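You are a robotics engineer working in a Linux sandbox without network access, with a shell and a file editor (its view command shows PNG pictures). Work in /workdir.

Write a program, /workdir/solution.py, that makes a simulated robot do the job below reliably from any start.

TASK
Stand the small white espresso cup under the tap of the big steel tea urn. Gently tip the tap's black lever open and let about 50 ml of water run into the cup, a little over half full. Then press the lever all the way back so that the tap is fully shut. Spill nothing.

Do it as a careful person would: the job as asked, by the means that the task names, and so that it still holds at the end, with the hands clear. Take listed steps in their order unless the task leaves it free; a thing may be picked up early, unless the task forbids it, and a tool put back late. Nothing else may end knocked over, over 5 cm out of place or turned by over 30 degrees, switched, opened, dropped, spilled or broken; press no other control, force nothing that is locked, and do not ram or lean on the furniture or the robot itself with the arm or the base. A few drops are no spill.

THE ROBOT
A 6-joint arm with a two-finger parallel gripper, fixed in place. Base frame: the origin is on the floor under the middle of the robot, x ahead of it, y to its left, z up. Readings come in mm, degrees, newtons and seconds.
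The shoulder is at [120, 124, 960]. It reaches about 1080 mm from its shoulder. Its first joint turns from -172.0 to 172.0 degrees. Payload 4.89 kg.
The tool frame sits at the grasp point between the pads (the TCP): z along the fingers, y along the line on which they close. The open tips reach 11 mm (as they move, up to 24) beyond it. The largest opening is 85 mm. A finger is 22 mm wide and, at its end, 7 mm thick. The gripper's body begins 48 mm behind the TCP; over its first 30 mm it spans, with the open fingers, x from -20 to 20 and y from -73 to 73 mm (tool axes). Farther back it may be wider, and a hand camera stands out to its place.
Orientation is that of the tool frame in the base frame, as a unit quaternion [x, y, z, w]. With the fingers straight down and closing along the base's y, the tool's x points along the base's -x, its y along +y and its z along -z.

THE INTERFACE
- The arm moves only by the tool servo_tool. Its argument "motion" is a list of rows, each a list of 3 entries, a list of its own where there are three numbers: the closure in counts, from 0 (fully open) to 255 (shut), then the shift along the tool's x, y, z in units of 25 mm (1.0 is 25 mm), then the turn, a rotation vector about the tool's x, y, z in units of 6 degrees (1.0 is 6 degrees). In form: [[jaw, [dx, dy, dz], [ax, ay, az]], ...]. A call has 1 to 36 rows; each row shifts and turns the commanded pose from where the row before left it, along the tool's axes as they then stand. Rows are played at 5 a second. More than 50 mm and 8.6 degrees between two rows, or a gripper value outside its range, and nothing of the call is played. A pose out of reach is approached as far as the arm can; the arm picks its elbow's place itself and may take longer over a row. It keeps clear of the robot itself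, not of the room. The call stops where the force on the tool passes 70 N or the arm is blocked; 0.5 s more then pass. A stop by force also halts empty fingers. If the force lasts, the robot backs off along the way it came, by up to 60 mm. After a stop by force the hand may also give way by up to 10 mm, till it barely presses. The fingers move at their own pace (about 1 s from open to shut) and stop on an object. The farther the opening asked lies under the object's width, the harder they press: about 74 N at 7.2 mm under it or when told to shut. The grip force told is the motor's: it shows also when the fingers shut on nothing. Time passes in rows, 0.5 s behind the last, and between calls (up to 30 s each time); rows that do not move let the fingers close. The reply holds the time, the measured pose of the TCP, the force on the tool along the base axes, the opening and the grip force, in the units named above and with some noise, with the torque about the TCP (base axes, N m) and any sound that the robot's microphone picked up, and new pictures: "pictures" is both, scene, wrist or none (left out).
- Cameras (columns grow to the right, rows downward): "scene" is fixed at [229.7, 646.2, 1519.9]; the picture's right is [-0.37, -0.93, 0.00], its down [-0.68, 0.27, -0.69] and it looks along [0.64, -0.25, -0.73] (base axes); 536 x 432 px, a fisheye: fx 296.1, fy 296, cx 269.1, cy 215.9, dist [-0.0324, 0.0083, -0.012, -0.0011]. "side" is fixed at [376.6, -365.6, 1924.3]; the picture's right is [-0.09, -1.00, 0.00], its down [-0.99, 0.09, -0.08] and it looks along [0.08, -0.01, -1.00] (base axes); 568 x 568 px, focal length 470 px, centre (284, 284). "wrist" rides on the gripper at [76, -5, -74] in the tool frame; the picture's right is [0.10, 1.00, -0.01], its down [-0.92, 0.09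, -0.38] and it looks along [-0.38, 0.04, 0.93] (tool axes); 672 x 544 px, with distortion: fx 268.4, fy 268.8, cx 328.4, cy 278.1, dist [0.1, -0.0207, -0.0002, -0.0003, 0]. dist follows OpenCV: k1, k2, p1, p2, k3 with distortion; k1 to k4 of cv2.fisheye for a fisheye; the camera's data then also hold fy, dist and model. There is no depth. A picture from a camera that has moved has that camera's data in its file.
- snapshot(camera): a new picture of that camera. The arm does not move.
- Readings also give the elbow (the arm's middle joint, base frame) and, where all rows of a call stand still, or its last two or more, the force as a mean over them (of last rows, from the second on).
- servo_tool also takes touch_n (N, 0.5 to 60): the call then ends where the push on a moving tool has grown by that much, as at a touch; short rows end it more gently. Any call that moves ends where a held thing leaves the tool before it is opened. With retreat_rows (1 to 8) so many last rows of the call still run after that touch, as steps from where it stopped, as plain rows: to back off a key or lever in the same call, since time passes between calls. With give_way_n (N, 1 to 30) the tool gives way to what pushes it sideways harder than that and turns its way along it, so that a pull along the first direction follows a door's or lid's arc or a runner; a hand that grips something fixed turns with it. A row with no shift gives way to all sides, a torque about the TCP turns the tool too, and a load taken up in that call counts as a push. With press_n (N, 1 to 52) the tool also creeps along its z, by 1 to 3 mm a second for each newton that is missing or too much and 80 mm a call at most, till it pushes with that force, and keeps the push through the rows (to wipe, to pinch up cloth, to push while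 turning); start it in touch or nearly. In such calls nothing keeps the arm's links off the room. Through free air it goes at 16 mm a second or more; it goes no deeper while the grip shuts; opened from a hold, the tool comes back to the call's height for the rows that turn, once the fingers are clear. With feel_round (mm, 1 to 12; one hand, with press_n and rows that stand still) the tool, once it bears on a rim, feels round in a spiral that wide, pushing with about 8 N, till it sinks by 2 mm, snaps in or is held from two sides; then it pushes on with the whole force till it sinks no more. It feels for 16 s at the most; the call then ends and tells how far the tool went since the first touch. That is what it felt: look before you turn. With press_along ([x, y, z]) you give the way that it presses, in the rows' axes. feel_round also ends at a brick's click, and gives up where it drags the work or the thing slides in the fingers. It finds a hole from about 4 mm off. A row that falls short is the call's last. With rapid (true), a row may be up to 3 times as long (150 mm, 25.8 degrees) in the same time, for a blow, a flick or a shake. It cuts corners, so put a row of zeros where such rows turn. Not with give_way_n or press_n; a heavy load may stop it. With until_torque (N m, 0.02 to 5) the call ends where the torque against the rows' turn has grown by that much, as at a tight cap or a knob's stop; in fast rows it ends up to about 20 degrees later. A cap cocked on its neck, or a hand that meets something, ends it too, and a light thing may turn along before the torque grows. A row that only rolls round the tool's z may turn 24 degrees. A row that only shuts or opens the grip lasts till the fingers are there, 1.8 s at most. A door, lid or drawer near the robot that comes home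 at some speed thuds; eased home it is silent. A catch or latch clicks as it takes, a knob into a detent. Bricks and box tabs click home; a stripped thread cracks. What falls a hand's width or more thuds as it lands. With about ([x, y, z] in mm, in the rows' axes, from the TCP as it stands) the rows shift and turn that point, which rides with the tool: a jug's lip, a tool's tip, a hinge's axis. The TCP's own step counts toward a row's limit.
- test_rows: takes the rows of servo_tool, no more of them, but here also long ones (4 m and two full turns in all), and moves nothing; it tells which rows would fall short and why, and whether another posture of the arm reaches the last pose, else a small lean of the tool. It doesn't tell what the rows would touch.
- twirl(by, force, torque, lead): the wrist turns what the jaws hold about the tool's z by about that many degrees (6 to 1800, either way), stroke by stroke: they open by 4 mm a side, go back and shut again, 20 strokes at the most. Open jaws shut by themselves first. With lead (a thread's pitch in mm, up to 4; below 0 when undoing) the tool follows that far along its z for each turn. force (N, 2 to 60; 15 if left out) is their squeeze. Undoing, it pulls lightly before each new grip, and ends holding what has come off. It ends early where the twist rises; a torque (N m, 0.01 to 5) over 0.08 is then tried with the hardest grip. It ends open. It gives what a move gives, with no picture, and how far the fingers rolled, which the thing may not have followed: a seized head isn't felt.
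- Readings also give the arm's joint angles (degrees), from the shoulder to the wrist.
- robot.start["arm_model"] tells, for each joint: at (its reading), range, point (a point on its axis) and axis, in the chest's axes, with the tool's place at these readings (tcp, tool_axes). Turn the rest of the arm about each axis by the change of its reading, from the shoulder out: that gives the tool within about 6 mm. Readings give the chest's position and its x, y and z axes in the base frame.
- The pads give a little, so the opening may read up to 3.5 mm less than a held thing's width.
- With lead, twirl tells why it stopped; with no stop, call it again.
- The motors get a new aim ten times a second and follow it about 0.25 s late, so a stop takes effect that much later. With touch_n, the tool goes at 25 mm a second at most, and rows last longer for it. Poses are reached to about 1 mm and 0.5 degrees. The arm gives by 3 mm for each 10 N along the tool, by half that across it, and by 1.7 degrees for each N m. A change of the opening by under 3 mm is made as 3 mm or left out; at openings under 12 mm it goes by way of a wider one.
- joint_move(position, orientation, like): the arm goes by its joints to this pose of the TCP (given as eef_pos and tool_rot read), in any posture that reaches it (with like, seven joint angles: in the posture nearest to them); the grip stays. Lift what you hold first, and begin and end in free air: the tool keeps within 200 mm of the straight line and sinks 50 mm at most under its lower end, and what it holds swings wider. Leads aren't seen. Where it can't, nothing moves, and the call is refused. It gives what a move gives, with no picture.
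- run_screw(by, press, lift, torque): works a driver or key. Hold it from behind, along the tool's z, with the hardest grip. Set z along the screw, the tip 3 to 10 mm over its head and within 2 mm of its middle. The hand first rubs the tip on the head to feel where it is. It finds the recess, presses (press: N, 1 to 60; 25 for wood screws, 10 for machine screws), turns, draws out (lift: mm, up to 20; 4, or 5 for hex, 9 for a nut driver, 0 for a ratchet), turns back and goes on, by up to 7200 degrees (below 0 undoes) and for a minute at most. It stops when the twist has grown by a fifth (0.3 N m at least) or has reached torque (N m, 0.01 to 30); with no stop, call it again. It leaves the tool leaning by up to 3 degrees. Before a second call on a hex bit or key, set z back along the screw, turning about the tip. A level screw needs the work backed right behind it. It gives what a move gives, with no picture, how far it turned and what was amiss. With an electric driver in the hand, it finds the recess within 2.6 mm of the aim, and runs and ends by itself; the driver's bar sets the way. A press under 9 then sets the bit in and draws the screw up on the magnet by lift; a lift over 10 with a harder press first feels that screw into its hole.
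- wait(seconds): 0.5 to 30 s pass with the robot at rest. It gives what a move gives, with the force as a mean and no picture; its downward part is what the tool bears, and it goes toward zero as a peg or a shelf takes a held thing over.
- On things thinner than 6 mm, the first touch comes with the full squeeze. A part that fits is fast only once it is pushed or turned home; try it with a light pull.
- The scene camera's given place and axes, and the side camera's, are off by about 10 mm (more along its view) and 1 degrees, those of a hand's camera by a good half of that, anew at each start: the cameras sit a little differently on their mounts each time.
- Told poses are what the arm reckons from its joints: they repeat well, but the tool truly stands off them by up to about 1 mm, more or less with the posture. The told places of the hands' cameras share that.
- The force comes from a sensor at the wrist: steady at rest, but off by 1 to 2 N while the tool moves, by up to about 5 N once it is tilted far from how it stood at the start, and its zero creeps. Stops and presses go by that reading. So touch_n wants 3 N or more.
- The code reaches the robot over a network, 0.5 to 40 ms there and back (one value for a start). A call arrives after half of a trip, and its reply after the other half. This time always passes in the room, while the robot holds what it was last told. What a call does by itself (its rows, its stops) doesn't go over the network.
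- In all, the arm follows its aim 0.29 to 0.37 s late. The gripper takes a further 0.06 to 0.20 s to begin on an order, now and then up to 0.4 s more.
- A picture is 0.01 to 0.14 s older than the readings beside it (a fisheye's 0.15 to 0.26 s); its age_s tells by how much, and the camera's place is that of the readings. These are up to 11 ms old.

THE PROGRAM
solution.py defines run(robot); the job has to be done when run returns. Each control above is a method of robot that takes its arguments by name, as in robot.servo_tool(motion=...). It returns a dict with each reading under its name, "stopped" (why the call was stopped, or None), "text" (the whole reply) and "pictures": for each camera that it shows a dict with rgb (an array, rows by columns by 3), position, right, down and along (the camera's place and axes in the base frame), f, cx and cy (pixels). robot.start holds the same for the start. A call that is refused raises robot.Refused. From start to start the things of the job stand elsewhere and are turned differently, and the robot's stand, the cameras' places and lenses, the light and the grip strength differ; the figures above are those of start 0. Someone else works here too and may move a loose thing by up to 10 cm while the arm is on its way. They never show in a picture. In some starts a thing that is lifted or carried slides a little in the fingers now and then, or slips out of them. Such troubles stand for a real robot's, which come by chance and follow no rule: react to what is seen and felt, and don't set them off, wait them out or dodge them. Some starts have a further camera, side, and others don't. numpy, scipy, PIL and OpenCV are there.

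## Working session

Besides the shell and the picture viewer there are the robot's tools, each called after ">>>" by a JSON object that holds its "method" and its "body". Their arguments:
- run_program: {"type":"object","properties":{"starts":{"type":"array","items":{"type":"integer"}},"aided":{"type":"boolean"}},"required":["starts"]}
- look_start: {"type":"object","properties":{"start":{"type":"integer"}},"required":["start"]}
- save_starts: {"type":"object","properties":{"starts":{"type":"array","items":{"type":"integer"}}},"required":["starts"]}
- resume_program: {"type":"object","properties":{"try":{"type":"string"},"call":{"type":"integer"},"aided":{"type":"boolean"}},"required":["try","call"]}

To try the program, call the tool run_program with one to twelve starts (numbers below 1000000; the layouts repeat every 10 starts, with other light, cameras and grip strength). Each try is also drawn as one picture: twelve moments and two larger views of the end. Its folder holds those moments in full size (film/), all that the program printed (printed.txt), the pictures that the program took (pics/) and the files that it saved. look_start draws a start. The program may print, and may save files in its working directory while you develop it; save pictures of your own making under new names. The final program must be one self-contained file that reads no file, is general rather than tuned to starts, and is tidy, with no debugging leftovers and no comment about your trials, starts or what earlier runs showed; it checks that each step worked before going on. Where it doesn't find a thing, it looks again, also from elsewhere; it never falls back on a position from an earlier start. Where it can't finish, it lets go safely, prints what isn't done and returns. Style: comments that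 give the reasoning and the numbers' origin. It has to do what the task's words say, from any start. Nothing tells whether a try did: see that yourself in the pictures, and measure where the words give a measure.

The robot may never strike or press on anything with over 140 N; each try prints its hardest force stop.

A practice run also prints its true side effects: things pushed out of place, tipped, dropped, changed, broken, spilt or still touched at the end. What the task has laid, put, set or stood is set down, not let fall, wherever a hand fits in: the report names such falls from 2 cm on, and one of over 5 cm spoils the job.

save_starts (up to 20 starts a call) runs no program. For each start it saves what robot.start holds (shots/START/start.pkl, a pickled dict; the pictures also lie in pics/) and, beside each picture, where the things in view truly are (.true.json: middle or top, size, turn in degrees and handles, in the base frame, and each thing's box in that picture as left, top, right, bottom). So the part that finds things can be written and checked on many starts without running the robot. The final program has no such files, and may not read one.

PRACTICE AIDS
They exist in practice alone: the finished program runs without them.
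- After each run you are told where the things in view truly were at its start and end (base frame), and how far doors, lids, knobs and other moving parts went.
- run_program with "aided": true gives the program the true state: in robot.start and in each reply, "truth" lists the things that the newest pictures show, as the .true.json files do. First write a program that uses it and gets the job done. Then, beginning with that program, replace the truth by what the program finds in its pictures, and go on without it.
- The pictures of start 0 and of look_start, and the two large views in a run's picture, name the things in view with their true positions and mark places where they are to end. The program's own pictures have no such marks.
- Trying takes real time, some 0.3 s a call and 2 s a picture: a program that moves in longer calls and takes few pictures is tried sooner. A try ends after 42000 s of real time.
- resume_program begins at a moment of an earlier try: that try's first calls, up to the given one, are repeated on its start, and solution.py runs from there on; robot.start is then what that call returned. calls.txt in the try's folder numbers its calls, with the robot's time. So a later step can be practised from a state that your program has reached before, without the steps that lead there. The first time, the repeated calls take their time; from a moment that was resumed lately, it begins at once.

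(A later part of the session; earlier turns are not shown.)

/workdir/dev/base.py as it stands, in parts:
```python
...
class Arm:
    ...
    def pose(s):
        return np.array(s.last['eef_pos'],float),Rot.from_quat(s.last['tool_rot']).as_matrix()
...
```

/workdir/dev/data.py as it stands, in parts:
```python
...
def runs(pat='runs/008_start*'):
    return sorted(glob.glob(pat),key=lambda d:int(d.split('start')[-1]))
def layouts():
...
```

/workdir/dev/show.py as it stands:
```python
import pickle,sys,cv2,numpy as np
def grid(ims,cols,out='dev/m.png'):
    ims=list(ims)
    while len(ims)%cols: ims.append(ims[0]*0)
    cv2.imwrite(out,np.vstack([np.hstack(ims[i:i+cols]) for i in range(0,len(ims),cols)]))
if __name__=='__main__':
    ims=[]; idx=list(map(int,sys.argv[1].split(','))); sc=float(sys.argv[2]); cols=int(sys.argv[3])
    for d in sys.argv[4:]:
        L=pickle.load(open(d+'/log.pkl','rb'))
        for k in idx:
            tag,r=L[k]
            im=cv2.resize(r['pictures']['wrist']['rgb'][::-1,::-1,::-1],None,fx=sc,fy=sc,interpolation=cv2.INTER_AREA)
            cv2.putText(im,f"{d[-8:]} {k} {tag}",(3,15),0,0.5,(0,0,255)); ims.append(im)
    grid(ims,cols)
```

View /workdir/dev/m.png

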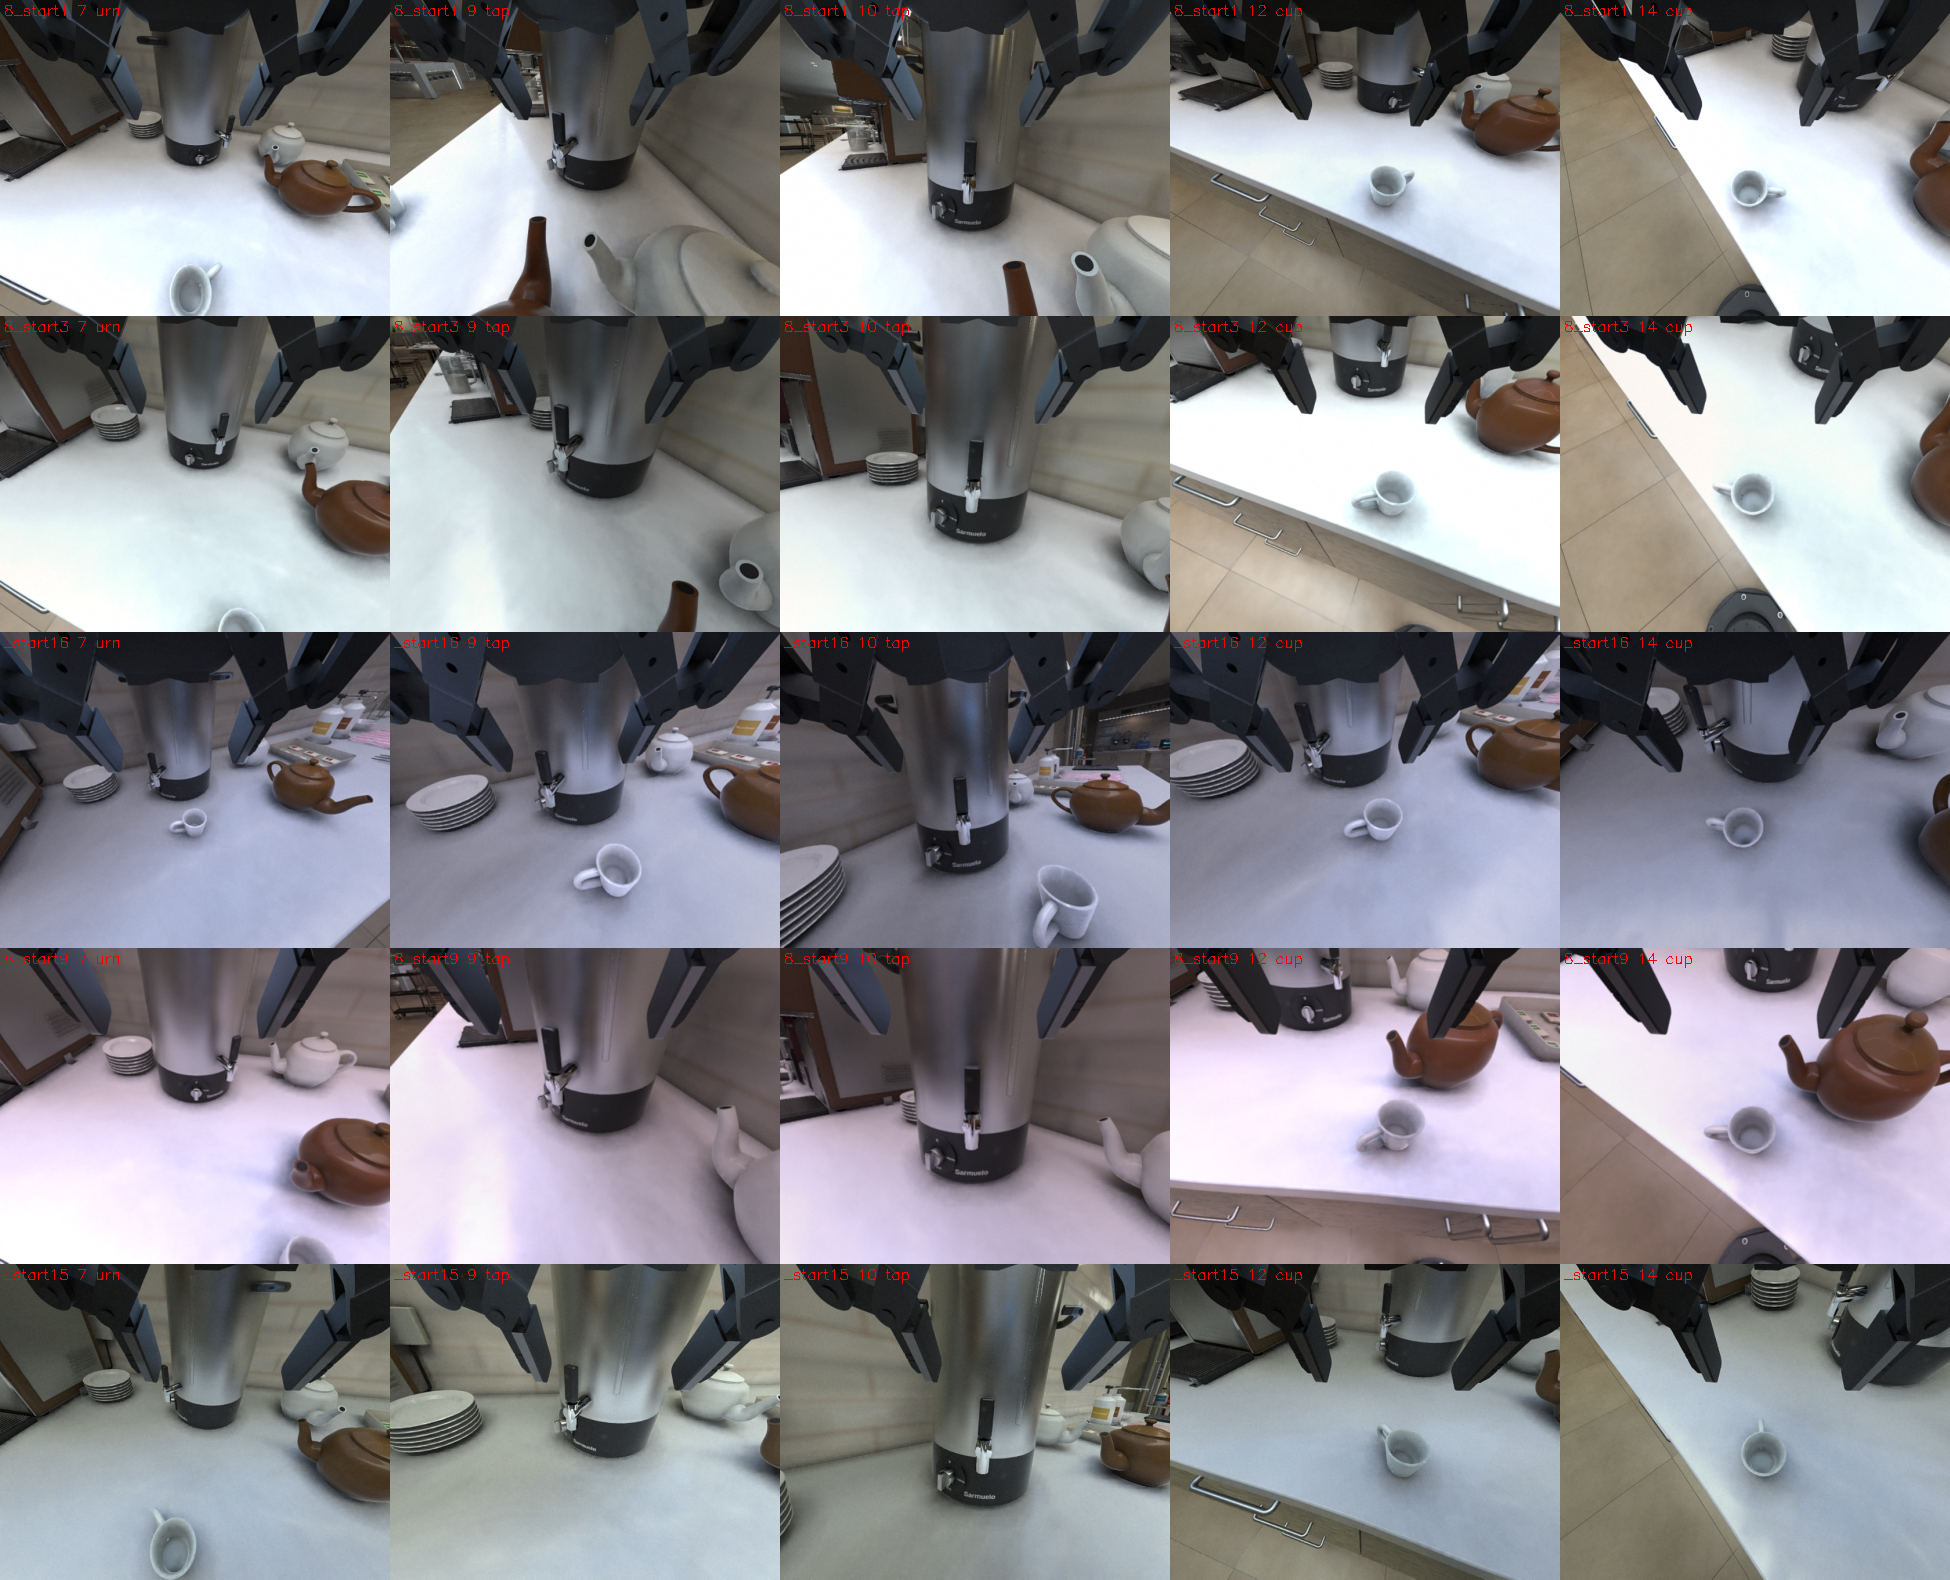

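```bash
cd /workdir; mkdir -p src; cat > src/p0_head.py <<'E'
"""Draw about 50 ml of water from the tea urn into the espresso cup.

Everything is found with the wrist camera, by fitting the outlines of the urn's
foot, the lever and the cup's rim to pictures from several sides. The hand works
with its camera underneath: that keeps the last joint mid-range and lets the
camera look into the cup while the fingers hold the lever, so the tap is shut by
the water level that is seen and not by a clock.

Lengths are in mm and angles in degrees. A pose is [x, y, z, heading, pitch]: the
TCP, the compass direction of the fingers, and how far they point below level.
"""
import itertools
import math
from types import SimpleNamespace

import cv2
import numpy as np
from scipy import ndimage
from scipy.optimize import least_squares
from scipy.spatial import cKDTree
from scipy.spatial.transform import Rotation

UP = np.array([0.0, 0.0, 1.0])


class Unfinished(Exception):
    """A step that can't be done; the text says which."""


def unit(v):
    return v / np.linalg.norm(v, axis=-1, keepdims=True)


def level(angle):
    """The level unit vector(s) of a compass angle."""
    a = np.radians(angle)
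    return np.stack([np.cos(a), np.sin(a), np.zeros_like(a)], axis=-1)


def compass(v):
    return np.degrees(np.arctan2(v[..., 1], v[..., 0]))


def wrap(angle):
    return (angle + 180.0) % 360.0 - 180.0


def ring(centre, radius, angle, height=0.0):
    """Points round an upright axis; radius, angle and height broadcast."""
    return (centre + np.asarray(radius, float)[..., None] * level(angle)
            + np.asarray(height, float)[..., None] * UP)
E
cat > src/p1_view.py <<'E'


# ---------------------------------------------------------------- pictures

class View:
    """One wrist picture with the camera's pose.

    `fix` is the correction of the camera's mount (shift, then turn, in its own
    axes). All views share that array, so calibrating improves earlier ones too.
    """

    def __init__(self, picture, fix, hand_mask=None):
        self.rgb = picture["rgb"]
        self.told_place = np.array(picture["position"], float)
        self.told_axes = np.column_stack([picture[k] for k in ("right", "down", "along")])
        self.focal = np.array([picture["f"], picture.get("fy", picture["f"])])
        self.middle = np.array([picture["cx"], picture["cy"]]) - PIXEL
        self.dist = np.array(picture.get("dist", np.zeros(5)), float)
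        self.fix = fix
        self.hand = np.zeros(self.rgb.shape[:2], bool) if hand_mask is None else hand_mask
        # In log brightness a contrast doesn't depend on the exposure; the offset
        # keeps the grain in black parts from counting as contrast.
        self.colour = cv2.GaussianBlur(np.log(self.rgb.astype(np.float32) + 12), (0, 0), 0.7)
        self.grey = self.colour.mean(axis=2)

    @property
    def place(self):
        return self.told_place + self.told_axes @ self.fix[:3]

    @property
    def axes(self):
        return self.told_axes @ cv2.Rodrigues(np.radians(self.fix[3:]))[0]

    def project(self, points):
        """Pixels of base-frame points; far off the picture for points out of view."""
        q = (points - self.place) @ self.axes
        depth = np.maximum(q[..., 2], 1e-3)
        x, y = q[..., 0] / depth, q[..., 1] / depth
        r2 = x * x + y * y
        k1, k2, p1, p2, k3 = self.dist
        gain = 1 + r2 * (k1 + r2 * (k2 + r2 * k3))
        bent = np.stack([x * gain + 2 * p1 * x * y + p2 * (r2 + 2 * x * x),
                         y * gain + 2 * p2 * x * y + p1 * (r2 + 2 * y * y)], axis=-1)
        # Beyond about 56 degrees off the axis the lens polynomial folds back.
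        return np.where((r2 < 2.2)[..., None], bent * self.focal + self.middle, -1e3)

    def rays(self, pixels):
        """Unit rays of pixels, in the camera's axes."""
        bent = ((pixels - self.middle) / self.focal).reshape(-1, 1, 2)
        flat = cv2.undistortPoints(bent, np.eye(3), self.dist).reshape(pixels.shape)
        return unit(np.concatenate([flat, np.ones_like(flat[..., :1])], axis=-1))

    def at(self, pixels, image=None):
        """Values of a one-channel image; NaN off the picture or behind the hand."""
        image = self.grey if image is None else image
        shown = np.where(self.hand, np.float32(np.nan), image)
        where = [pixels[..., 1].ravel(), pixels[..., 0].ravel()]
        return ndimage.map_coordinates(shown, where, order=1, cval=np.nan).reshape(pixels.shape[:-1])

    def sample(self, points, image=None):
        return self.at(self.project(points), image)


def hand_mask(view, place, axes):
    """The pixels that the open gripper covers, for a camera so mounted on the tool."""
    rows, columns = np.indices(view.grey.shape, dtype=float)
    rays = view.rays(np.stack([columns, rows], axis=-1)) @ axes.T
    mask = np.zeros(view.grey.shape, bool)
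    for x in range(-20, 21, 5):  # cut the gripper in planes across its width
        reach = (x - place[0]) / np.minimum(rays[..., 0], -1e-3)
        y, z = np.abs(place[1] + reach * rays[..., 1]), place[2] + reach * rays[..., 2]
        if abs(x) <= 15:
            mask |= (y > 37) & (y < 60) & (z < 19) & (z > -45)  # fingers
        mask |= (y < 85) & (z < -22) & (z > -140) & ((y > 55 + z) | (z < -55))  # links, palm
    return ndimage.binary_dilation(mask, iterations=8)  # the mount is told to about 5 mm


def mean_of_seen(values, axis, least=1):
    """The mean without the NaNs; divided by `least` where fewer than that are seen."""
    return np.nansum(values, axis) / np.maximum(np.isfinite(values).sum(axis), least)


def calibrate(views):
    """Correct the camera's mount, which is told some 5 mm and half a degree off.

    Two rays to one feature of the room meet only if the mount is right.
    """
    sift = cv2.SIFT_create(nfeatures=700, contrastThreshold=0.015)
    features = []
    for view in views:
        grey = cv2.cvtColor(view.rgb, cv2.COLOR_RGB2GRAY)
        points, marks = sift.detectAndCompute(grey, (~view.hand).astype(np.uint8))
        if len(points) > 10:
            # OpenCV's SIFT tells places a quarter pixel too far right and down.
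            features.append((view, view.rays(np.array([p.pt for p in points]) - 0.25), marks))

    def misses(a, rays_a, b, rays_b):
        """How far the rays pass each other, in pixels."""
        base = unit(b.place - a.place)
        ra, rb = rays_a @ a.axes.T, rays_b @ b.axes.T
        na, nb = np.cross(base, ra), np.cross(base, rb)
        return a.focal[0] * (na * rb).sum(1) / np.sqrt((na ** 2 + nb ** 2).sum(1))

    pairs = []
    for (a, rays_a, marks_a), (b, rays_b, marks_b) in itertools.combinations(features, 2):
        found = [(m.queryIdx, m.trainIdx) for m, n in cv2.BFMatcher().knnMatch(marks_a, marks_b, 2)
                 if m.distance < 0.75 * n.distance]
        if len(found) >= 5 and np.linalg.norm(b.place - a.place) > 30:
            i, j = np.transpose(found)
            near = np.abs(misses(a, rays_a[i], b, rays_b[j])) < 6
            pairs.append((a, rays_a[i[near]], b, rays_b[j[near]]))
    fix = views[0].fix

    def residuals(x):
        fix[:] = x
        return np.concatenate([soften(misses(*pair) / 0.5) for pair in pairs] + [x / MOUNT_DOUBT])

    fix[:] = least_squares(residuals, fix.copy(), x_scale=MOUNT_DOUBT).x
    return sum(len(p[1]) for p in pairs)


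MOUNT_DOUBT = np.array([4, 4, 5, 0.5, 0.5, 0.5])
PIXEL = 0.0


def soften(r):
    """Residuals reshaped so that least squares on them is Cauchy's robust fit."""
    return np.sign(r) * np.sqrt(np.log1p(r * r))


def find_edges(view, points, along, brighter, reach):
    """Look across an outline for its edge, up to `reach` pixels to each side.

    The outline has `points`, its directions `along` there, and vectors that point
    to its `brighter` side (zero if either side may be). Gives the edge's pixels,
    the outline's normals in the picture and the edge's steepness (0 if unseen).
    """
    pixels = view.project(points)
    normals = unit((view.project(points + 0.1 * along) - pixels)[:, ::-1] * [1, -1] + 1e-9)
    side = np.sign(((view.project(points + 0.1 * brighter) - pixels) * normals).sum(1))[:, None]
    steps = np.arange(-reach - 1, reach + 1.01, 0.25)
    values = view.at(pixels[:, None] + steps[:, None] * normals[:, None])
    slope = (values[:, 8:] - values[:, :-8]) / 2
    slope = np.nan_to_num(np.where(side == 0, np.abs(slope), slope * side))
    steps = steps[4:-4]
    peaks = np.where(slope == ndimage.maximum_filter1d(slope, 5, axis=1), slope, 0)
    peaks[:, [0, -1]] = 0
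    best = np.argmax(peaks * np.exp(-0.5 * (steps / reach) ** 2), axis=1)
    steepness = peaks[np.arange(len(best)), best]
    return pixels + steps[best, None] * normals, normals, np.where(np.isfinite(values).all(1), steepness, np.nan)


def fit_outline(views, outline, start, doubt, reaches, clear_edge, with_mount=False):
    """Move a thing's figures until its outline lies on the edges in all views.

    outline(figures, view) gives what find_edges takes; `doubt` is how far each
    figure may be from `start`; an edge counts fully from the steepness
    `clear_edge` on. Gives the figures and, for each view, the share of the
    outline that lies within a pixel of an edge.
    """
    fix, count = views[0].fix, len(start)
    if with_mount:
        start, doubt = np.r_[start, fix], np.r_[doubt, MOUNT_DOUBT * with_mount]
    x = start = np.array(start, float)

    def offsets(x):
        if with_mount:
            fix[:] = x[count:]
        return [((view.project(outline(x[:count], view)[0]) - pixels) * normals).sum(1)
                for view, (pixels, normals, _) in zip(views, edges)]

    def residuals(x):
        return np.r_[soften(np.concatenate(offsets(x)) / noise) * np.concatenate(weights),
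                     (x - start) / doubt]

    for reach in reaches:
        edges = [find_edges(view, *outline(x[:count], view), reach) for view in views]
        weights = [np.clip(np.nan_to_num(e[2]) / clear_edge, 0, 1) for e in edges]
        noise = max(0.6, reach / 4)
        x = least_squares(residuals, x, x_scale=doubt, ftol=1e-3).x
    shares = [np.mean(w * (np.abs(off) < 1)) for w, off in zip(weights, offsets(x))]
    return x[:count], np.array(shares)


def join(*pieces):
    """One outline from pieces (points, along, brighter)."""
    return [np.concatenate([np.broadcast_to(piece[k], piece[0].shape) for piece in pieces])
            for k in range(3)]
E
cat > dev/lib.py <<'E'
import sys,glob,pickle,time
sys.path.insert(0,'dev')
from data import runs,layouts
from show import grid
exec(compile(''.join(open(f).read() for f in sorted(glob.glob('src/p*.py'))),'ALL','exec'))
np.set_printoptions(precision=2,suppress=True,linewidth=220)
LAY=layouts()
def load(d):
    L=pickle.load(open(d+'/log.pkl','rb')); fix=np.zeros(6); r=L[0][1]
    v=View(r['pictures']['wrist'],fix); R=Rotation.from_quat(r['tool_rot']).as_matrix()
    m=hand_mask(v,R.T@(v.place-r['eef_pos']),R.T@v.axes)
    V=[]
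    for tag,r in L:
        v=View(r['pictures']['wrist'],fix,m); v.tag=tag; v.reply=r; V.append(v)
    return V,LAY[int(d.split('start')[-1])%10]
def overlay(v,pts,centre,half=60,s=4,gain=True):
    c=np.round(v.project(np.asarray(centre,float))).astype(int)
    M=np.array([[s,0,s*(half-c[0])],[0,s,s*(half-c[1])]],float)
    im=cv2.warpAffine(np.ascontiguousarray(v.rgb[:,:,::-1]),M,(2*half*s,2*half*s),flags=cv2.INTER_CUBIC)
    if gain: im=np.clip(im*(250/max(np.percentile(im,99.5),1)),0,255).astype(np.uint8)
    for p in v.project(np.asarray(pts,float).reshape(-1,3)):
        q=M@[p[0],p[1],1]; cv2.circle(im,(int(round(q[0])),int(round(q[1]))),1,(0,0,255),-1)
    return np.ascontiguousarray(im[::-1,::-1])
E
cat > dev/t1.py <<'E'
from lib import *
import lib
def urn_out(x,v):
    c=np.array([x[0],x[1],x[2]]); r,h,rb,out,R,top,a,b,sr,sb=x[3:]
    to=compass(v.place-c); A=to+np.linspace(-62,62,24); 
    P=[(ring(c,r,A,h),level(A+90),UP),(ring(c,rb,A,0),level(A+90),-UP)]
    g=np.degrees(np.arccos(r/np.linalg.norm((v.place-c)[:2])))
    for s in(-1,1): P.append((ring(c,r,to+s*g,np.linspace(.25,.9,6)*h),UP,level(to+s*g)))
    l=ring(c,R,out); to=compass(v.place-l); rho=3
    def sup(ang): 
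        d=np.radians(ang-out); return (b-rho)*abs(np.cos(d))+(a-rho)*abs(np.sin(d))+rho
    for s in(-1,1):
        P.append((ring(l,sup(to+90),to+s*90,np.linspace(top-30,top-5,10)),UP,level(to+s*90)))
        P.append((ring(l,sr,to+s*90,np.linspace(sb+2,sb+14,5)),UP,0*UP))
    e=math.atan2(v.place[2]-l[2]-top,np.linalg.norm((v.place-l)[:2]))
    w=np.linspace(-4,4,6)[:,None]*level(out+90)
    P.append((ring(l,-(b-rho)-rho*math.sin(e),out,top-rho+rho*math.cos(e))+w,level(out+90),UP))
    A=to+np.linspace(-40,40,5)
    P.append((ring(l,sr,A,sb),level(A+90),UP))
    return join(*P)
def cup_out(x,v):
    c=x[:3]; A=np.arange(0,360,10.)
    return join((ring(c,x[3],A),level(A+90),0*UP),(ring(c,x[4],A),level(A+90),level(A)))
if __name__=='__main__':
  ims=[]
  for d in runs():
    V,T=load(d); s=T['s']; t0=time.time()
    n=calibrate(V); print(d,n,V[0].fix,round(time.time()-t0,1))
    x0=np.r_[T['urn'][:2],T['z0'],112*s,90*s,110*s,T['out'],156*s,198*s,9*s,6*s,8*s,104*s]
    c0=np.r_[T['cup'],30*s,27*s]
    U=[v for v in V if v.tag in('tap','urn')]; C=[v for v in V if v.tag=='cup']
    x,sh=fit_outline(U,urn_out,x0,np.array([10,10,10,5,5,5,5,5,5,1,1,1,5]),[6,4,2,2],0.05)
    c,sc=fit_outline(C,cup_out,c0,np.array([10,10,10,1,1]),[3,2,2],0.02)
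    print('   urn',(x-x0)[[0,1,2,6]],x[[3,4,5,7,8,9,10,11,12]]/s,'lever',(ring(x[:3],x[7],x[6],x[8])-T['pivot']),'cup',(c-c0)[:3],c[3:]/s,sh.mean().round(2),sc)
    ims.append(overlay(U[3],urn_out(x,U[3])[0],T['pivot']-30*UP,110,2))
  m=V[0].rgb.copy(); m[V[0].hand,0]=255; ims[-1]=cv2.resize(m,(440,440))
  grid(ims,4)
E
python3 dev/t1.py
```

```text
runs/008_start1 569 [-5.61 -0.11 -4.8  -0.5  -0.23  0.01] 1.8
   urn [ 1.34  0.16  5.81 -0.21] [113.01  90.58 111.8  156.63 189.19   8.48   5.27   8.38  96.75] lever [ 1.27  1.03 47.55] cup [ 0.46 -1.03  0.15] [28.11 28.05] 0.89 [0.89 0.92 0.78]
runs/008_start2 693 [-1.45  0.24  4.35  0.45  0.37  0.27] 1.5
   urn [-0.97  0.1   6.04 -0.19] [112.73  88.63 111.89 156.31 191.92   8.4    5.3    8.45  95.03] lever [-0.4   0.26 49.07] cup [-0.26 -0.9  -0.03] [31.02 27.57] 0.82 [0.75 0.65 0.89]
runs/008_start3 838 [ -7.91  -1.17 -12.53   0.66  -0.05  -0.04] 1.6
   urn [1.46 0.85 3.83 0.13] [113.11  90.3  111.78 156.44 193.36   8.41   5.35   8.27  96.1 ] lever [ 0.91  1.02 50.41] cup [ 2.08  1.01 -1.33] [27.94 27.88] 0.89 [0.77 0.97 0.78]
runs/008_start5 503 [-0.33 -3.41  0.1   0.14  0.12  0.29] 1.9
   urn [ 0.77  0.03  3.03 -0.01] [112.99  90.47 111.52 156.87 194.29   8.44   5.05   8.63  97.26] lever [ 1.38  0.69 50.57] cup [ 1.49  0.44 -0.07] [28.22 28.2 ] 0.8 [0.79 0.75 0.69]
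runs/008_start7 642 [ 1.3   1.14  5.8  -0.52  0.33 -0.05] 1.4
   urn [-0.41 -0.14  4.83  0.17] [112.84  89.37 111.81 156.11 192.73   8.54   5.08   8.21  95.35] lever [-0.78  0.14 48.65] cup [0.58 0.23 0.99] [28.02 27.96] 0.8 [0.9  0.81 0.79]
runs/008_start8 740 [ 0.14  1.82 -0.15  0.11  0.59 -0.3 ] 1.4
   urn [1.2  1.27 7.46 0.12] [112.65  88.46 112.25 155.8  191.3    8.55   5.26   8.28  94.34] lever [ 1.03  0.93 49.88] cup [0.24 0.99 0.66] [27.81 27.75] 0.86 [0.94 0.72 0.85]
runs/008_start9 771 [-2.05 -4.68  5.05  0.23  0.4  -0.89] 1.8
   urn [ 1.21  0.98  6.8  -0.05] [112.75  89.04 111.95 155.73 192.28   8.27   5.39   8.85  95.41] lever [ 1.47  0.84 51.08] cup [1.12 0.78 0.53] [30.36 26.72] 0.84 [0.53 0.6  0.58]
runs/008_start13 608 [-8.03  0.66  3.25  0.33 -0.04 -0.32] 1.4
   urn [0.14 0.5  5.02 0.17] [112.7   88.89 112.32 156.   192.11   8.54   5.13   8.17  94.89] lever [-0.25  0.22 50.32] cup [ 1.19  0.12 -0.13] [27.99 27.95] 0.87 [0.94 0.94 0.75]
runs/008_start14 885 [-0.18  4.07 -6.32 -0.04 -0.02  0.11] 1.6
   urn [0.71 0.63 6.6  0.16] [112.12  88.03 111.47 155.68 191.8    8.3    5.15   8.29  94.48] lever [ 0.5   0.15 50.4 ] cup [1.22 0.94 0.91] [31.13 27.31] 0.86 [0.86 0.8  0.9 ]
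runs/008_start15 342 [ 5.02 -2.06  1.1  -0.3  -0.09 -0.1 ] 1.6
   urn [ 1.95 -0.35  4.96  0.17] [113.64  89.65 113.06 156.81 189.69   8.69   5.24   8.39  95.42] lever [ 2.13  0.6  47.77] cup [ 1.51  0.51 -0.38] [28.41 28.35] 0.78 [1.   0.82 0.92]
runs/008_start16 767 [-0.98  4.77 -2.29 -0.41 -0.12 -0.42] 2.0
   urn [-0.6   0.85  4.99 -0.  ] [112.58  89.39 111.55 155.95 192.85   8.55   4.98   8.27  95.92] lever [-0.56  0.81 49.84] cup [-0.68  1.8   0.11] [30.75 27.24] 0.79 [0.93 0.88 0.85]
runs/008_start20 836 [ 4.9  -3.96 -3.84  0.07 -0.02 -0.12] 1.6
   urn [-0.73 -0.75  5.12 -0.01] [112.78  90.08 111.5  156.13 193.37   8.46   5.16   8.75  96.55] lever [-0.72 -0.62 49.57] cup [0.32 0.27 0.13] [30.97 27.62] 0.87 [0.63 0.79 0.77]
```

View /workdir/dev/m.png

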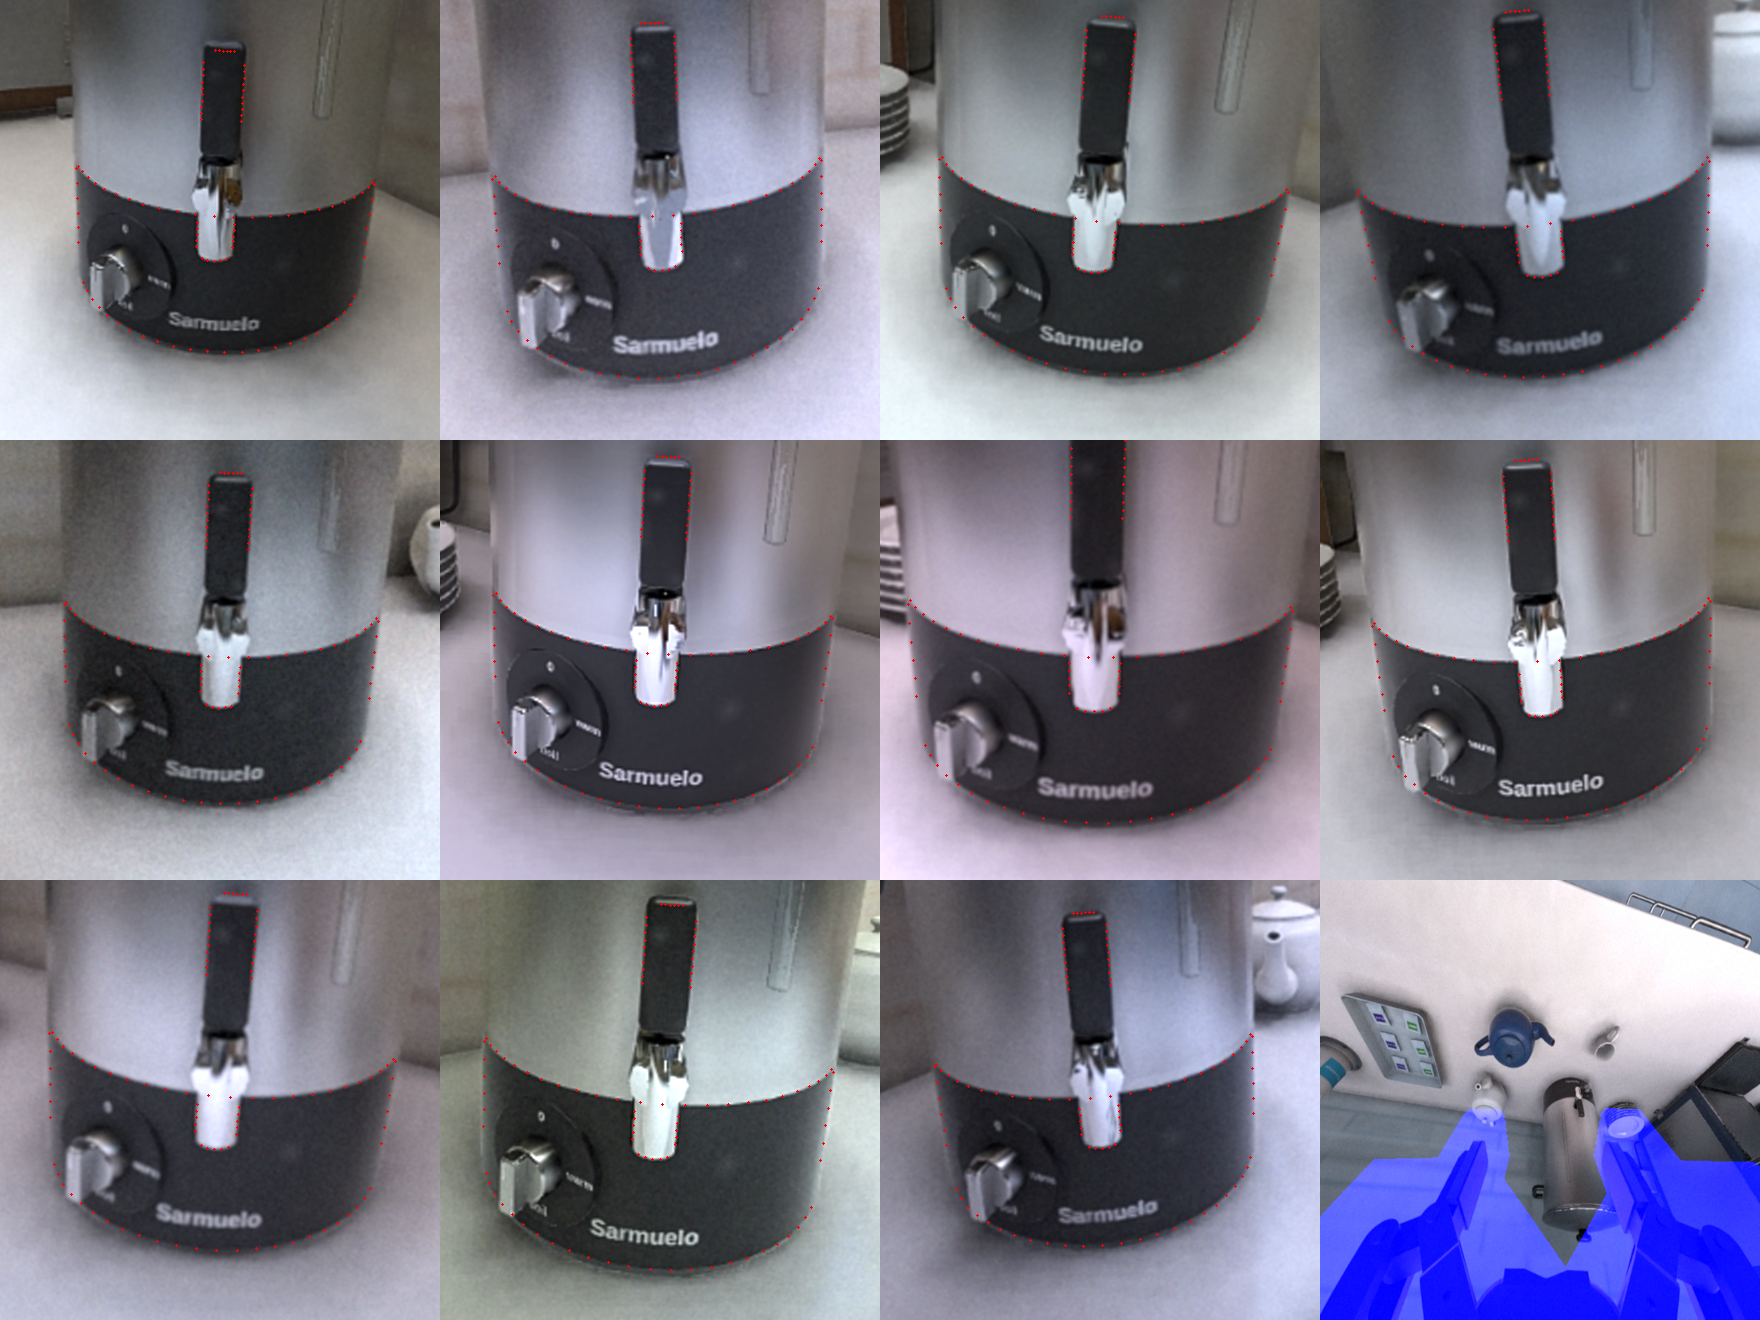

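```bash
cd /workdir
python3 - <<'E'
s=open('src/p1_view.py').read()
s=s.replace('''    for x in range(-20, 21, 5):  # cut the gripper in planes across its width''','''    for x in (-18, -11, -5, 0, 5, 11, 18):  # cut the gripper in planes across its width''')
s=s.replace('''        if abs(x) <= 15:
            mask |= (y > 37) & (y < 60) & (z < 19) & (z > -45)  # fingers
        mask |= (y < 85) & (z < -22) & (z > -140) & ((y > 55 + z) | (z < -55))  # links, palm
    return ndimage.binary_dilation(mask, iterations=8)  # the mount is told to about 5 mm''','''        if abs(x) <= 11:
            mask |= (y > 41) & (y < 53) & (z < 12) & (z > -45)  # fingers
        mask |= (y < 76) & (z < -30) & (z > -140) & ((y > 75 + z) | (z < -62))  # links, palm
    return ndimage.binary_dilation(mask, iterations=8)''')
s=s.replace("MOUNT_DOUBT = np.array([4, 4, 5, 0.5, 0.5, 0.5])\nPIXEL = 0.0\n\n\n","").replace(" - PIXEL","")
s=s.replace("class View:","MOUNT_DOUBT = np.array([4, 4, 7, 0.4, 0.4, 0.4])  # how far off the camera's mount is told\n\n\nclass View:")
open('src/p1_view.py','w').write(s)
s=open('dev/lib.py').read()
s=s.replace("    return V,LAY","""    def remask():
        v=V[0]; r=L[0][1]; m[:]=hand_mask(v,R.T@(v.place-r['eef_pos']),R.T@v.axes)
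    V[0].remask=remask
    return V,LAY""")
s+='''
def calib(d,V):
    import os
    f='dev/cache/'+d.replace('/','_')+'.npy'
    if os.path.exists(f): V[0].fix[:]=np.load(f)
    else: calibrate([v for v in V if v.reply.get('width',85)>80][:16]); np.save(f,V[0].fix)
    V[0].remask()
'''
open('dev/lib.py','w').write(s)
E
mkdir -p dev/cache
cat > src/p2_urn.py <<'E'


# ---------------------------------------------------------------- the urn

# The urn's shape, measured in calibrated pictures; heights are over the counter.
# Its size is fitted anew each time, as one factor for widths and one for heights.
FOOT_RADIUS, FOOT_LOW, FOOT_HIGH = 113, 5, 95  # the black band under the steel
TAP_RADIUS = 156  # spout and lever share an upright axis this far from the urn's
SPOUT_RADIUS, SPOUT_LOW = 8.5, 101
PIVOT_HEIGHT, LEVER_TOP = 148, 198
LEVER_WIDTH, LEVER_THICKNESS, LEVER_ROUNDING = 17.5, 10.5, 3
URN_TOP = 440  # the knob of the lid


class Urn:
    """Figures: x, y, counter height, width factor, height factor, tap's compass angle, tap's radius."""

    def __init__(self, figures):
        self.figures = np.array(figures, float)
        self.foot = self.figures[:3]
        self.counter, self.wide, self.tall, self.facing, reach = self.figures[2:]
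        self.out = level(self.facing)
        self.under_tap = self.foot + reach * self.wide * self.out
        self.pivot = self.under_tap + PIVOT_HEIGHT * self.tall * UP
        self.lever_top = self.under_tap + LEVER_TOP * self.tall * UP


def foot_outline(figures, view):
    """The black band's upper and lower edge and its two sides."""
    urn = Urn(figures)
    radius, sight = FOOT_RADIUS * urn.wide, view.place - urn.foot
    front = compass(sight) + np.linspace(-62, 62, 24)
    graze = math.degrees(math.acos(min(1.0, radius / np.linalg.norm(sight[:2]))))
    heights = np.linspace(0.3, 0.9, 6) * FOOT_HIGH * urn.tall
    return join((ring(urn.foot, radius, front, FOOT_HIGH * urn.tall), level(front + 90), UP),
                (ring(urn.foot, radius - 1, front, FOOT_LOW * urn.tall), level(front + 90), -UP),
                *[(ring(urn.foot, radius, side, heights), UP, level(side))
                  for side in compass(sight) + np.array([-graze, graze])])


def lever_outline(figures, view):
    """The upright lever's two sides and its top, which are those of a rounded box."""
    urn = Urn(figures)
    sight = view.place - urn.lever_top
    turn, rise = math.radians(compass(sight) - urn.facing), math.asin(unit(sight)[2])
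    flat_width, flat_depth = LEVER_WIDTH / 2 - LEVER_ROUNDING, LEVER_THICKNESS / 2 - LEVER_ROUNDING
    half = flat_width * abs(math.cos(turn)) + flat_depth * abs(math.sin(turn)) + LEVER_ROUNDING
    across = level(urn.facing + 90)
    far_edge = ring(urn.lever_top, -flat_depth - LEVER_ROUNDING * math.sin(rise), urn.facing,
                    LEVER_ROUNDING * (math.cos(rise) - 1))
    return join((far_edge + np.linspace(-4, 4, 4)[:, None] * across, across, UP),
                *[(ring(urn.lever_top, half * urn.wide, side, -np.linspace(5, 32, 12)), UP, level(side))
                  for side in compass(sight) + np.array([-90, 90])])


def urn_outline(figures, view):
    """Foot, lever, and the chrome spout, which may be lighter or darker than what is behind it."""
    urn = Urn(figures)
    mouth = urn.under_tap + SPOUT_LOW * urn.tall * UP
    radius, sight = SPOUT_RADIUS * urn.wide, compass(view.place - mouth)
    front = sight + np.linspace(-40, 40, 5)
    return join(foot_outline(figures, view), lever_outline(figures, view),
                (ring(mouth, radius, front), level(front + 90), UP),
                *[(ring(mouth, radius, sight + side, np.linspace(2, 14, 5)), UP, 0 * UP)
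                  for side in (-90, 90)])


def peaks_apart(scores, places, apart, count):
    """Indices of the best scores whose places are at least `apart` from each other."""
    scores, found = scores.copy(), []
    while len(found) < count and scores.max() > 0:
        found.append(int(np.argmax(scores)))
        scores[np.linalg.norm((places - places[found[-1]])[:, :2], axis=1) < apart] = 0
    return found


def places_in_reach(step, nearest, farthest):
    """A level grid round the arm's first joint."""
    x, y = np.mgrid[-farthest:farthest:step, -farthest:farthest:step].reshape(2, -1)
    keep = (np.hypot(x, y) > nearest) & (np.hypot(x, y) < farthest) & (x > -0.4 * np.abs(y))
    return np.column_stack([x, y, np.zeros_like(x)])[keep].astype(float)


def search_urns(views):
    """Likely urns, best first: a black band with lighter pixels over, under and beside it."""
    heights = np.arange(760, 1061, 20)  # tables to high counters
    places = (places_in_reach(20, 500, 1300)[:, None] + heights[:, None] * UP).reshape(-1, 1, 3)
    # Pairs of probes (radius, height) to both sides of an edge, farther from it than the grid is coarse.
    probes = [(np.linspace(-50, 50, 4), (FOOT_RADIUS, 72), (FOOT_RADIUS, 122)),
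              (np.linspace(-50, 50, 4), (FOOT_RADIUS, 30), (FOOT_RADIUS + 30, 0)),
              (np.array([-85, 85]), (FOOT_RADIUS - 22, 35), (FOOT_RADIUS + 28, 35))]
    scores = np.full((len(views), len(places)), np.nan)
    for view, score in zip(views, scores):
        seen = np.isfinite(view.sample(places[:, 0]))
        here, contrasts = places[seen], []
        for turns, inside, outside in probes:
            angles = compass(view.place - here) + turns
            step = (view.sample(ring(here, outside[0], angles, outside[1]))
                    - view.sample(ring(here, inside[0], angles, inside[1])))
            contrasts.append(mean_of_seen(np.clip(step, -0.5, 0.5), 1, len(turns) / 2))
        score[seen] = np.min(contrasts, axis=0) + np.mean(contrasts, axis=0)
    scores = mean_of_seen(scores, 0, least=3)
    urns = []
    for index in peaks_apart(scores, places[:, 0], 150, 3):
        seeing = [v for v in views if np.isfinite(v.sample(places[index]))]
        figures, shares = fit_outline(seeing, foot_outline, [*places[index, 0], 1, 1, 0, TAP_RADIUS],
                                      [30, 30, 30, 0.03, 0.03, 1, 1], (10, 6, 3, 2), 0.05)
        urns.append((np.mean(shares) * scores[index], Urn(figures)))
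    return sorted(urns, key=lambda found: -found[0])


def search_lever(views, urn):
    """The urn turned so that its lever lies on a dark upright bar, and that bar's contrast."""
    facings = np.arange(0, 360, 0.5)
    heights = np.linspace(PIVOT_HEIGHT + 16, LEVER_TOP - 6, 4) * urn.tall
    radii = (TAP_RADIUS + np.arange(-12, 13, 4)) * urn.wide
    bars = ring(urn.foot, radii[:, None, None], facings[:, None], heights)
    scores = []
    for view in views:
        sight = compass(view.place - bars)
        left, inner_left, inner_right, right = [view.sample(ring(bars, r, sight + 90)) for r in (-15, -3, 3, 15)]
        contrast = np.clip(np.minimum(left, right) - np.maximum(inner_left, inner_right), -0.2, 0.5)
        scores.append(np.where(np.abs(wrap(sight - facings[:, None])) < 100, contrast, np.nan))
    scores = mean_of_seen(np.array(scores), (0, 3), least=3 * len(heights))
    r, f = np.unravel_index(np.argmax(scores), scores.shape)
    return Urn([*urn.figures[:5], facings[f], radii[r] / urn.wide]), scores[r, f], scores


def fit_urn(views, urn, with_mount=False):
    """The urn fitted closely, and the share of its outline that was found in each view."""
    figures, shares = fit_outline(views, urn_outline, urn.figures, [10, 10, 10, 0.03, 0.03, 4, 4],
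                                  (10, 6, 3, 2), 0.05, with_mount)
    return Urn(figures), shares
E
cat > dev/t2.py <<'E'
from lib import *
for d in runs(sys.argv[1] if len(sys.argv)>1 else 'runs/008_start*'):
    V,T=load(d); s=T['s']; t0=time.time()
    S=[v for v in V if v.tag=='survey']
    n=calibrate(S); V[0].remask(); f1=V[0].fix.copy()
    us=search_urns(S); tr=np.r_[T['urn'][:2],T['z0']]
    print(d,n,f1,[(round(sc,2),(u.foot-tr).round()) for sc,u in us],round(time.time()-t0,1))
    u=us[0][1]
    u2,c,sc=search_lever(S,u); sc=sc.max(0); other=sc[np.abs(wrap(np.arange(0,360,.5)-T['out']))>10].max()
    print('    lever',round(wrap(u2.facing-T['out']),1),round(c,2),round(other,2),(u2.pivot-T['pivot']).round(1))
    U=[v for v in V if v.tag in('tap',)]
    calibrate(S+U)
    u3,sh=fit_urn(U+[v for v in S if np.isfinite(v.sample(u.foot))],u2)
    print('    fit',round(wrap(u3.facing-T['out']),1),(u3.pivot-T['pivot']).round(1),round(u3.counter-T['z0'],1),u3.figures[3:5]/s,sh)
    u3,sh=fit_urn(U+[v for v in S if np.isfinite(v.sample(u.foot))],u2,0.3)
    print('    fit',round(wrap(u3.facing-T['out']),1),(u3.pivot-T['pivot']).round(1),round(u3.counter-T['z0'],1),u3.figures[3:5]/s,sh,round(time.time()-t0,1))
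E
python3 dev/t2.py | sed 's/np.float64//g; s/array//g'
```

```text
runs/008_start1 113 [-2.03  1.17  4.87 -0.42 -0.26 -0.07] [((0.79), ([ 11., -16., -16.])), ((0.64), ([ 12., -18., -18.])), ((0.25), ([573., 182.,   9.]))] 1.9
    lever 0.5 0.32 0.04 [  5.  -12.6 -13. ]
    fit -0.1 [1.4 0.4 1.8] 1.5 [1. 1.] [0.86 0.88 0.91 0.95 0.9  0.58]
    fit 0.1 [-0.   0.1  1.3] 0.2 [1.   1.01] [0.84 0.89 0.92 0.98 0.89 0.58] 4.4
runs/008_start2 121 [0.07 2.5  9.02 0.2  0.25 0.26] [((0.63), ([  5., -16., -10.])), ((0.25), ([606., 147., -13.])), ((0.17), ([475., 226.,  82.]))] 2.0
    lever -2.0 0.48 0.02 [  8.  -23.6  -8.6]
    fit -1.6 [ 1.5 -5.6 -0.6] 3.5 [0.99 0.97] [0.83 0.59 0.59 0.83 0.83 0.61]
    fit -1.7 [ 1.7 -6.1  0.9] 4.2 [0.99 0.98] [0.85 0.54 0.52 0.83 0.84 0.81] 5.1
runs/008_start3 148 [-3.12  3.07  8.93  0.73 -0.19  0.01] [((0.77), ([ 32., -37., -42.])), ((0.4), ([ 471.,  -43., -101.])), ((0.22), ([553., 291., -18.]))] 1.8
    lever 0.4 0.48 0.03 [ 34.  -41.1 -33.4]
    fit -0.6 [ 16.9 -18.8 -15.4] -18.5 [1.   1.02] [0.31 0.48 0.29 0.76 0.63 0.33]
    fit -0.7 [ 15.9 -21.1 -13.3] -16.1 [1.01 1.02] [0.21 0.54 0.28 0.83 0.85 0.59] 4.3
runs/008_start5 114 [-3.16 -0.98 -3.05  0.21  0.22  0.18] [((0.71), ([-1.,  5.,  6.])), ((0.19), ([595., 219.,  19.])), ((0.18), ([620., 168.,   2.]))] 1.9
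    lever -2.2 0.29 0.14 [2.8 0.5 3.2]
    fit -0.4 [-5.6  0.8 -4.9] -3.1 [0.99 0.99] [0.75 0.84 0.85 0.56 0.66]
    fit -0.0 [-2.1  1.3 -3. ] -2.7 [1. 1.] [0.87 0.86 0.87 0.73 0.62] 3.8
runs/008_start7 101 [ 0.48  1.03  3.34 -0.33  0.1   0.08] [((0.68), ([-6.,  8.,  7.])), ((0.45), ([ 426., -121.,  -54.])), ((0.22), ([581., 169.,   8.]))] 1.8
    lever -0.7 0.5 0.05 [-4.9  5.9  3.7]
    fit 0.1 [-0.4  0.  -1.7] -1.6 [1. 1.] [0.86 0.88 0.88 0.78 0.93 0.69]
    fit 0.1 [-0.4 -0.1 -0.5] -0.2 [1. 1.] [0.85 0.89 0.88 0.92 0.92 0.73] 3.8
runs/008_start8 142 [-0.09  1.79  5.75  0.33  0.22 -0.01] [((0.93), ([-0., -8., -9.])), ((0.2), ([495., 267.,  22.])), ((0.16), ([390., 306.,  80.]))] 1.6
    lever -0.4 0.49 0.02 [  4.8 -14.1  -7.6]
    fit 0.1 [ 0.4  0.8 -0. ] 0.3 [1. 1.] [0.84 0.91 0.89 0.93 0.9  0.75]
    fit 0.2 [0.6 0.6 1. ] 1.4 [1. 1.] [0.84 0.9  0.91 0.93 0.93 0.9 ] 3.6
runs/008_start9 176 [-1.96  0.92  3.76  0.31  0.14 -0.65] [((0.75), ([-1., -6.,  0.])), ((0.2), ([537., 172.,  40.])), ((0.2), ([ 282., -163.,  -51.]))] 1.4
    lever 1.9 0.31 0.08 [  0.7 -16.4   0.7]
    fit 1.0 [ 1.1 -4.6  2.1] 4.1 [0.99 0.99] [0.59 0.57 0.78 0.78 0.85 0.21]
    fit 0.9 [ 1.3 -4.2  1.1] 3.0 [1.   0.99] [0.56 0.53 0.78 0.8  0.89 0.27] 3.8
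runs/008_start13 105 [-6.8   1.88  5.02 -0.02 -0.19 -0.23] [((0.89), ([ 5., -8., -5.])), ((0.32), ([399.,   4., -36.])), ((0.24), ([529., 282.,   2.]))] 1.5
    lever 0.9 0.5 0.04 [ 10.4 -19.8  -4. ]
    fit 0.2 [-0.6 -0.7 -0.6] 0.2 [0.99 0.99] [0.86 0.88 0.89 0.87 0.92 0.96]
    fit 0.2 [-0.3  0.  -0.2] 0.1 [1. 1.] [0.83 0.91 0.88 0.89 0.94 0.94] 3.5
runs/008_start14 142 [-0.78 -0.2  -0.35 -0.04  0.15 -0.02] [((0.84), ([  5.,  -4., -12.])), ((0.19), ([569., 276., -16.])), ((0.12), ([321., 352., 130.]))] 1.5
    lever -0.4 0.49 0.01 [ 10.2 -11.2 -13.6]
    fit 0.3 [-0.2  0.3 -2.3] -0.0 [0.99 0.98] [0.81 0.87 0.79 0.76 0.89 0.85]
    fit 0.3 [-0.3  0.1 -1.6] 1.2 [0.99 0.98] [0.79 0.87 0.82 0.83 0.88 0.88] 3.1
runs/008_start15 74 [ 1.98  0.04 -0.21 -0.7  -0.12 -0.1 ] [((0.59), ([ 1., -3.,  6.])), ((0.27), ([ 451., -123.,  -36.])), ((0.17), ([618., 237.,  11.]))] 1.5
    lever 2.8 0.2 0.16 [-2.2  6.1  6.2]
    fit 0.2 [-3.4  1.   1. ] 1.0 [1. 1.] [0.9  0.92 0.82 0.8  0.64]
    fit 0.2 [-0.9  0.7 -0. ] 0.6 [1. 1.] [0.89 0.93 0.94 0.91 0.69] 3.2
runs/008_start16 239 [-1.52  0.14  0.32 -0.57  0.01 -0.49] [((0.45), ([-1.,  2., -4.])), ((0.2), ([-188.,  561.,   71.])), ((0.11), ([-155., 1178.,   80.]))] 1.7
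    lever 0.5 0.4 0.03 [-1.5  1.5 -6.9]
    fit -0.0 [-0.5  1.5 -0.9] 0.4 [1.   0.99] [0.83 0.83 0.83 0.36 0.7  0.8  0.85]
    fit 0.1 [-1.1  1.1 -0.3] 0.9 [1.   0.99] [0.85 0.88 0.85 0.36 0.68 0.8  0.84] 3.7
runs/008_start20 132 [ 5.22  0.15  0.47  0.13 -0.25 -0.  ] [((0.81), ([  3., -15.,  -8.])), ((0.33), ([ 364., -129.,  -75.])), ((0.13), ([453., 300.,  73.]))] 1.8
    lever -0.6 0.49 0.01 [  7.  -25.6  -7.2]
    fit -0.2 [  3.7 -22.    1.6] 3.0 [0.99 0.99] [0.55 0.64 0.6  0.52 0.59 0.77]
    fit -0.2 [  3.5 -20.1   1.9] 3.4 [0.99 0.99] [0.56 0.66 0.62 0.55 0.63 0.82] 4.2
```

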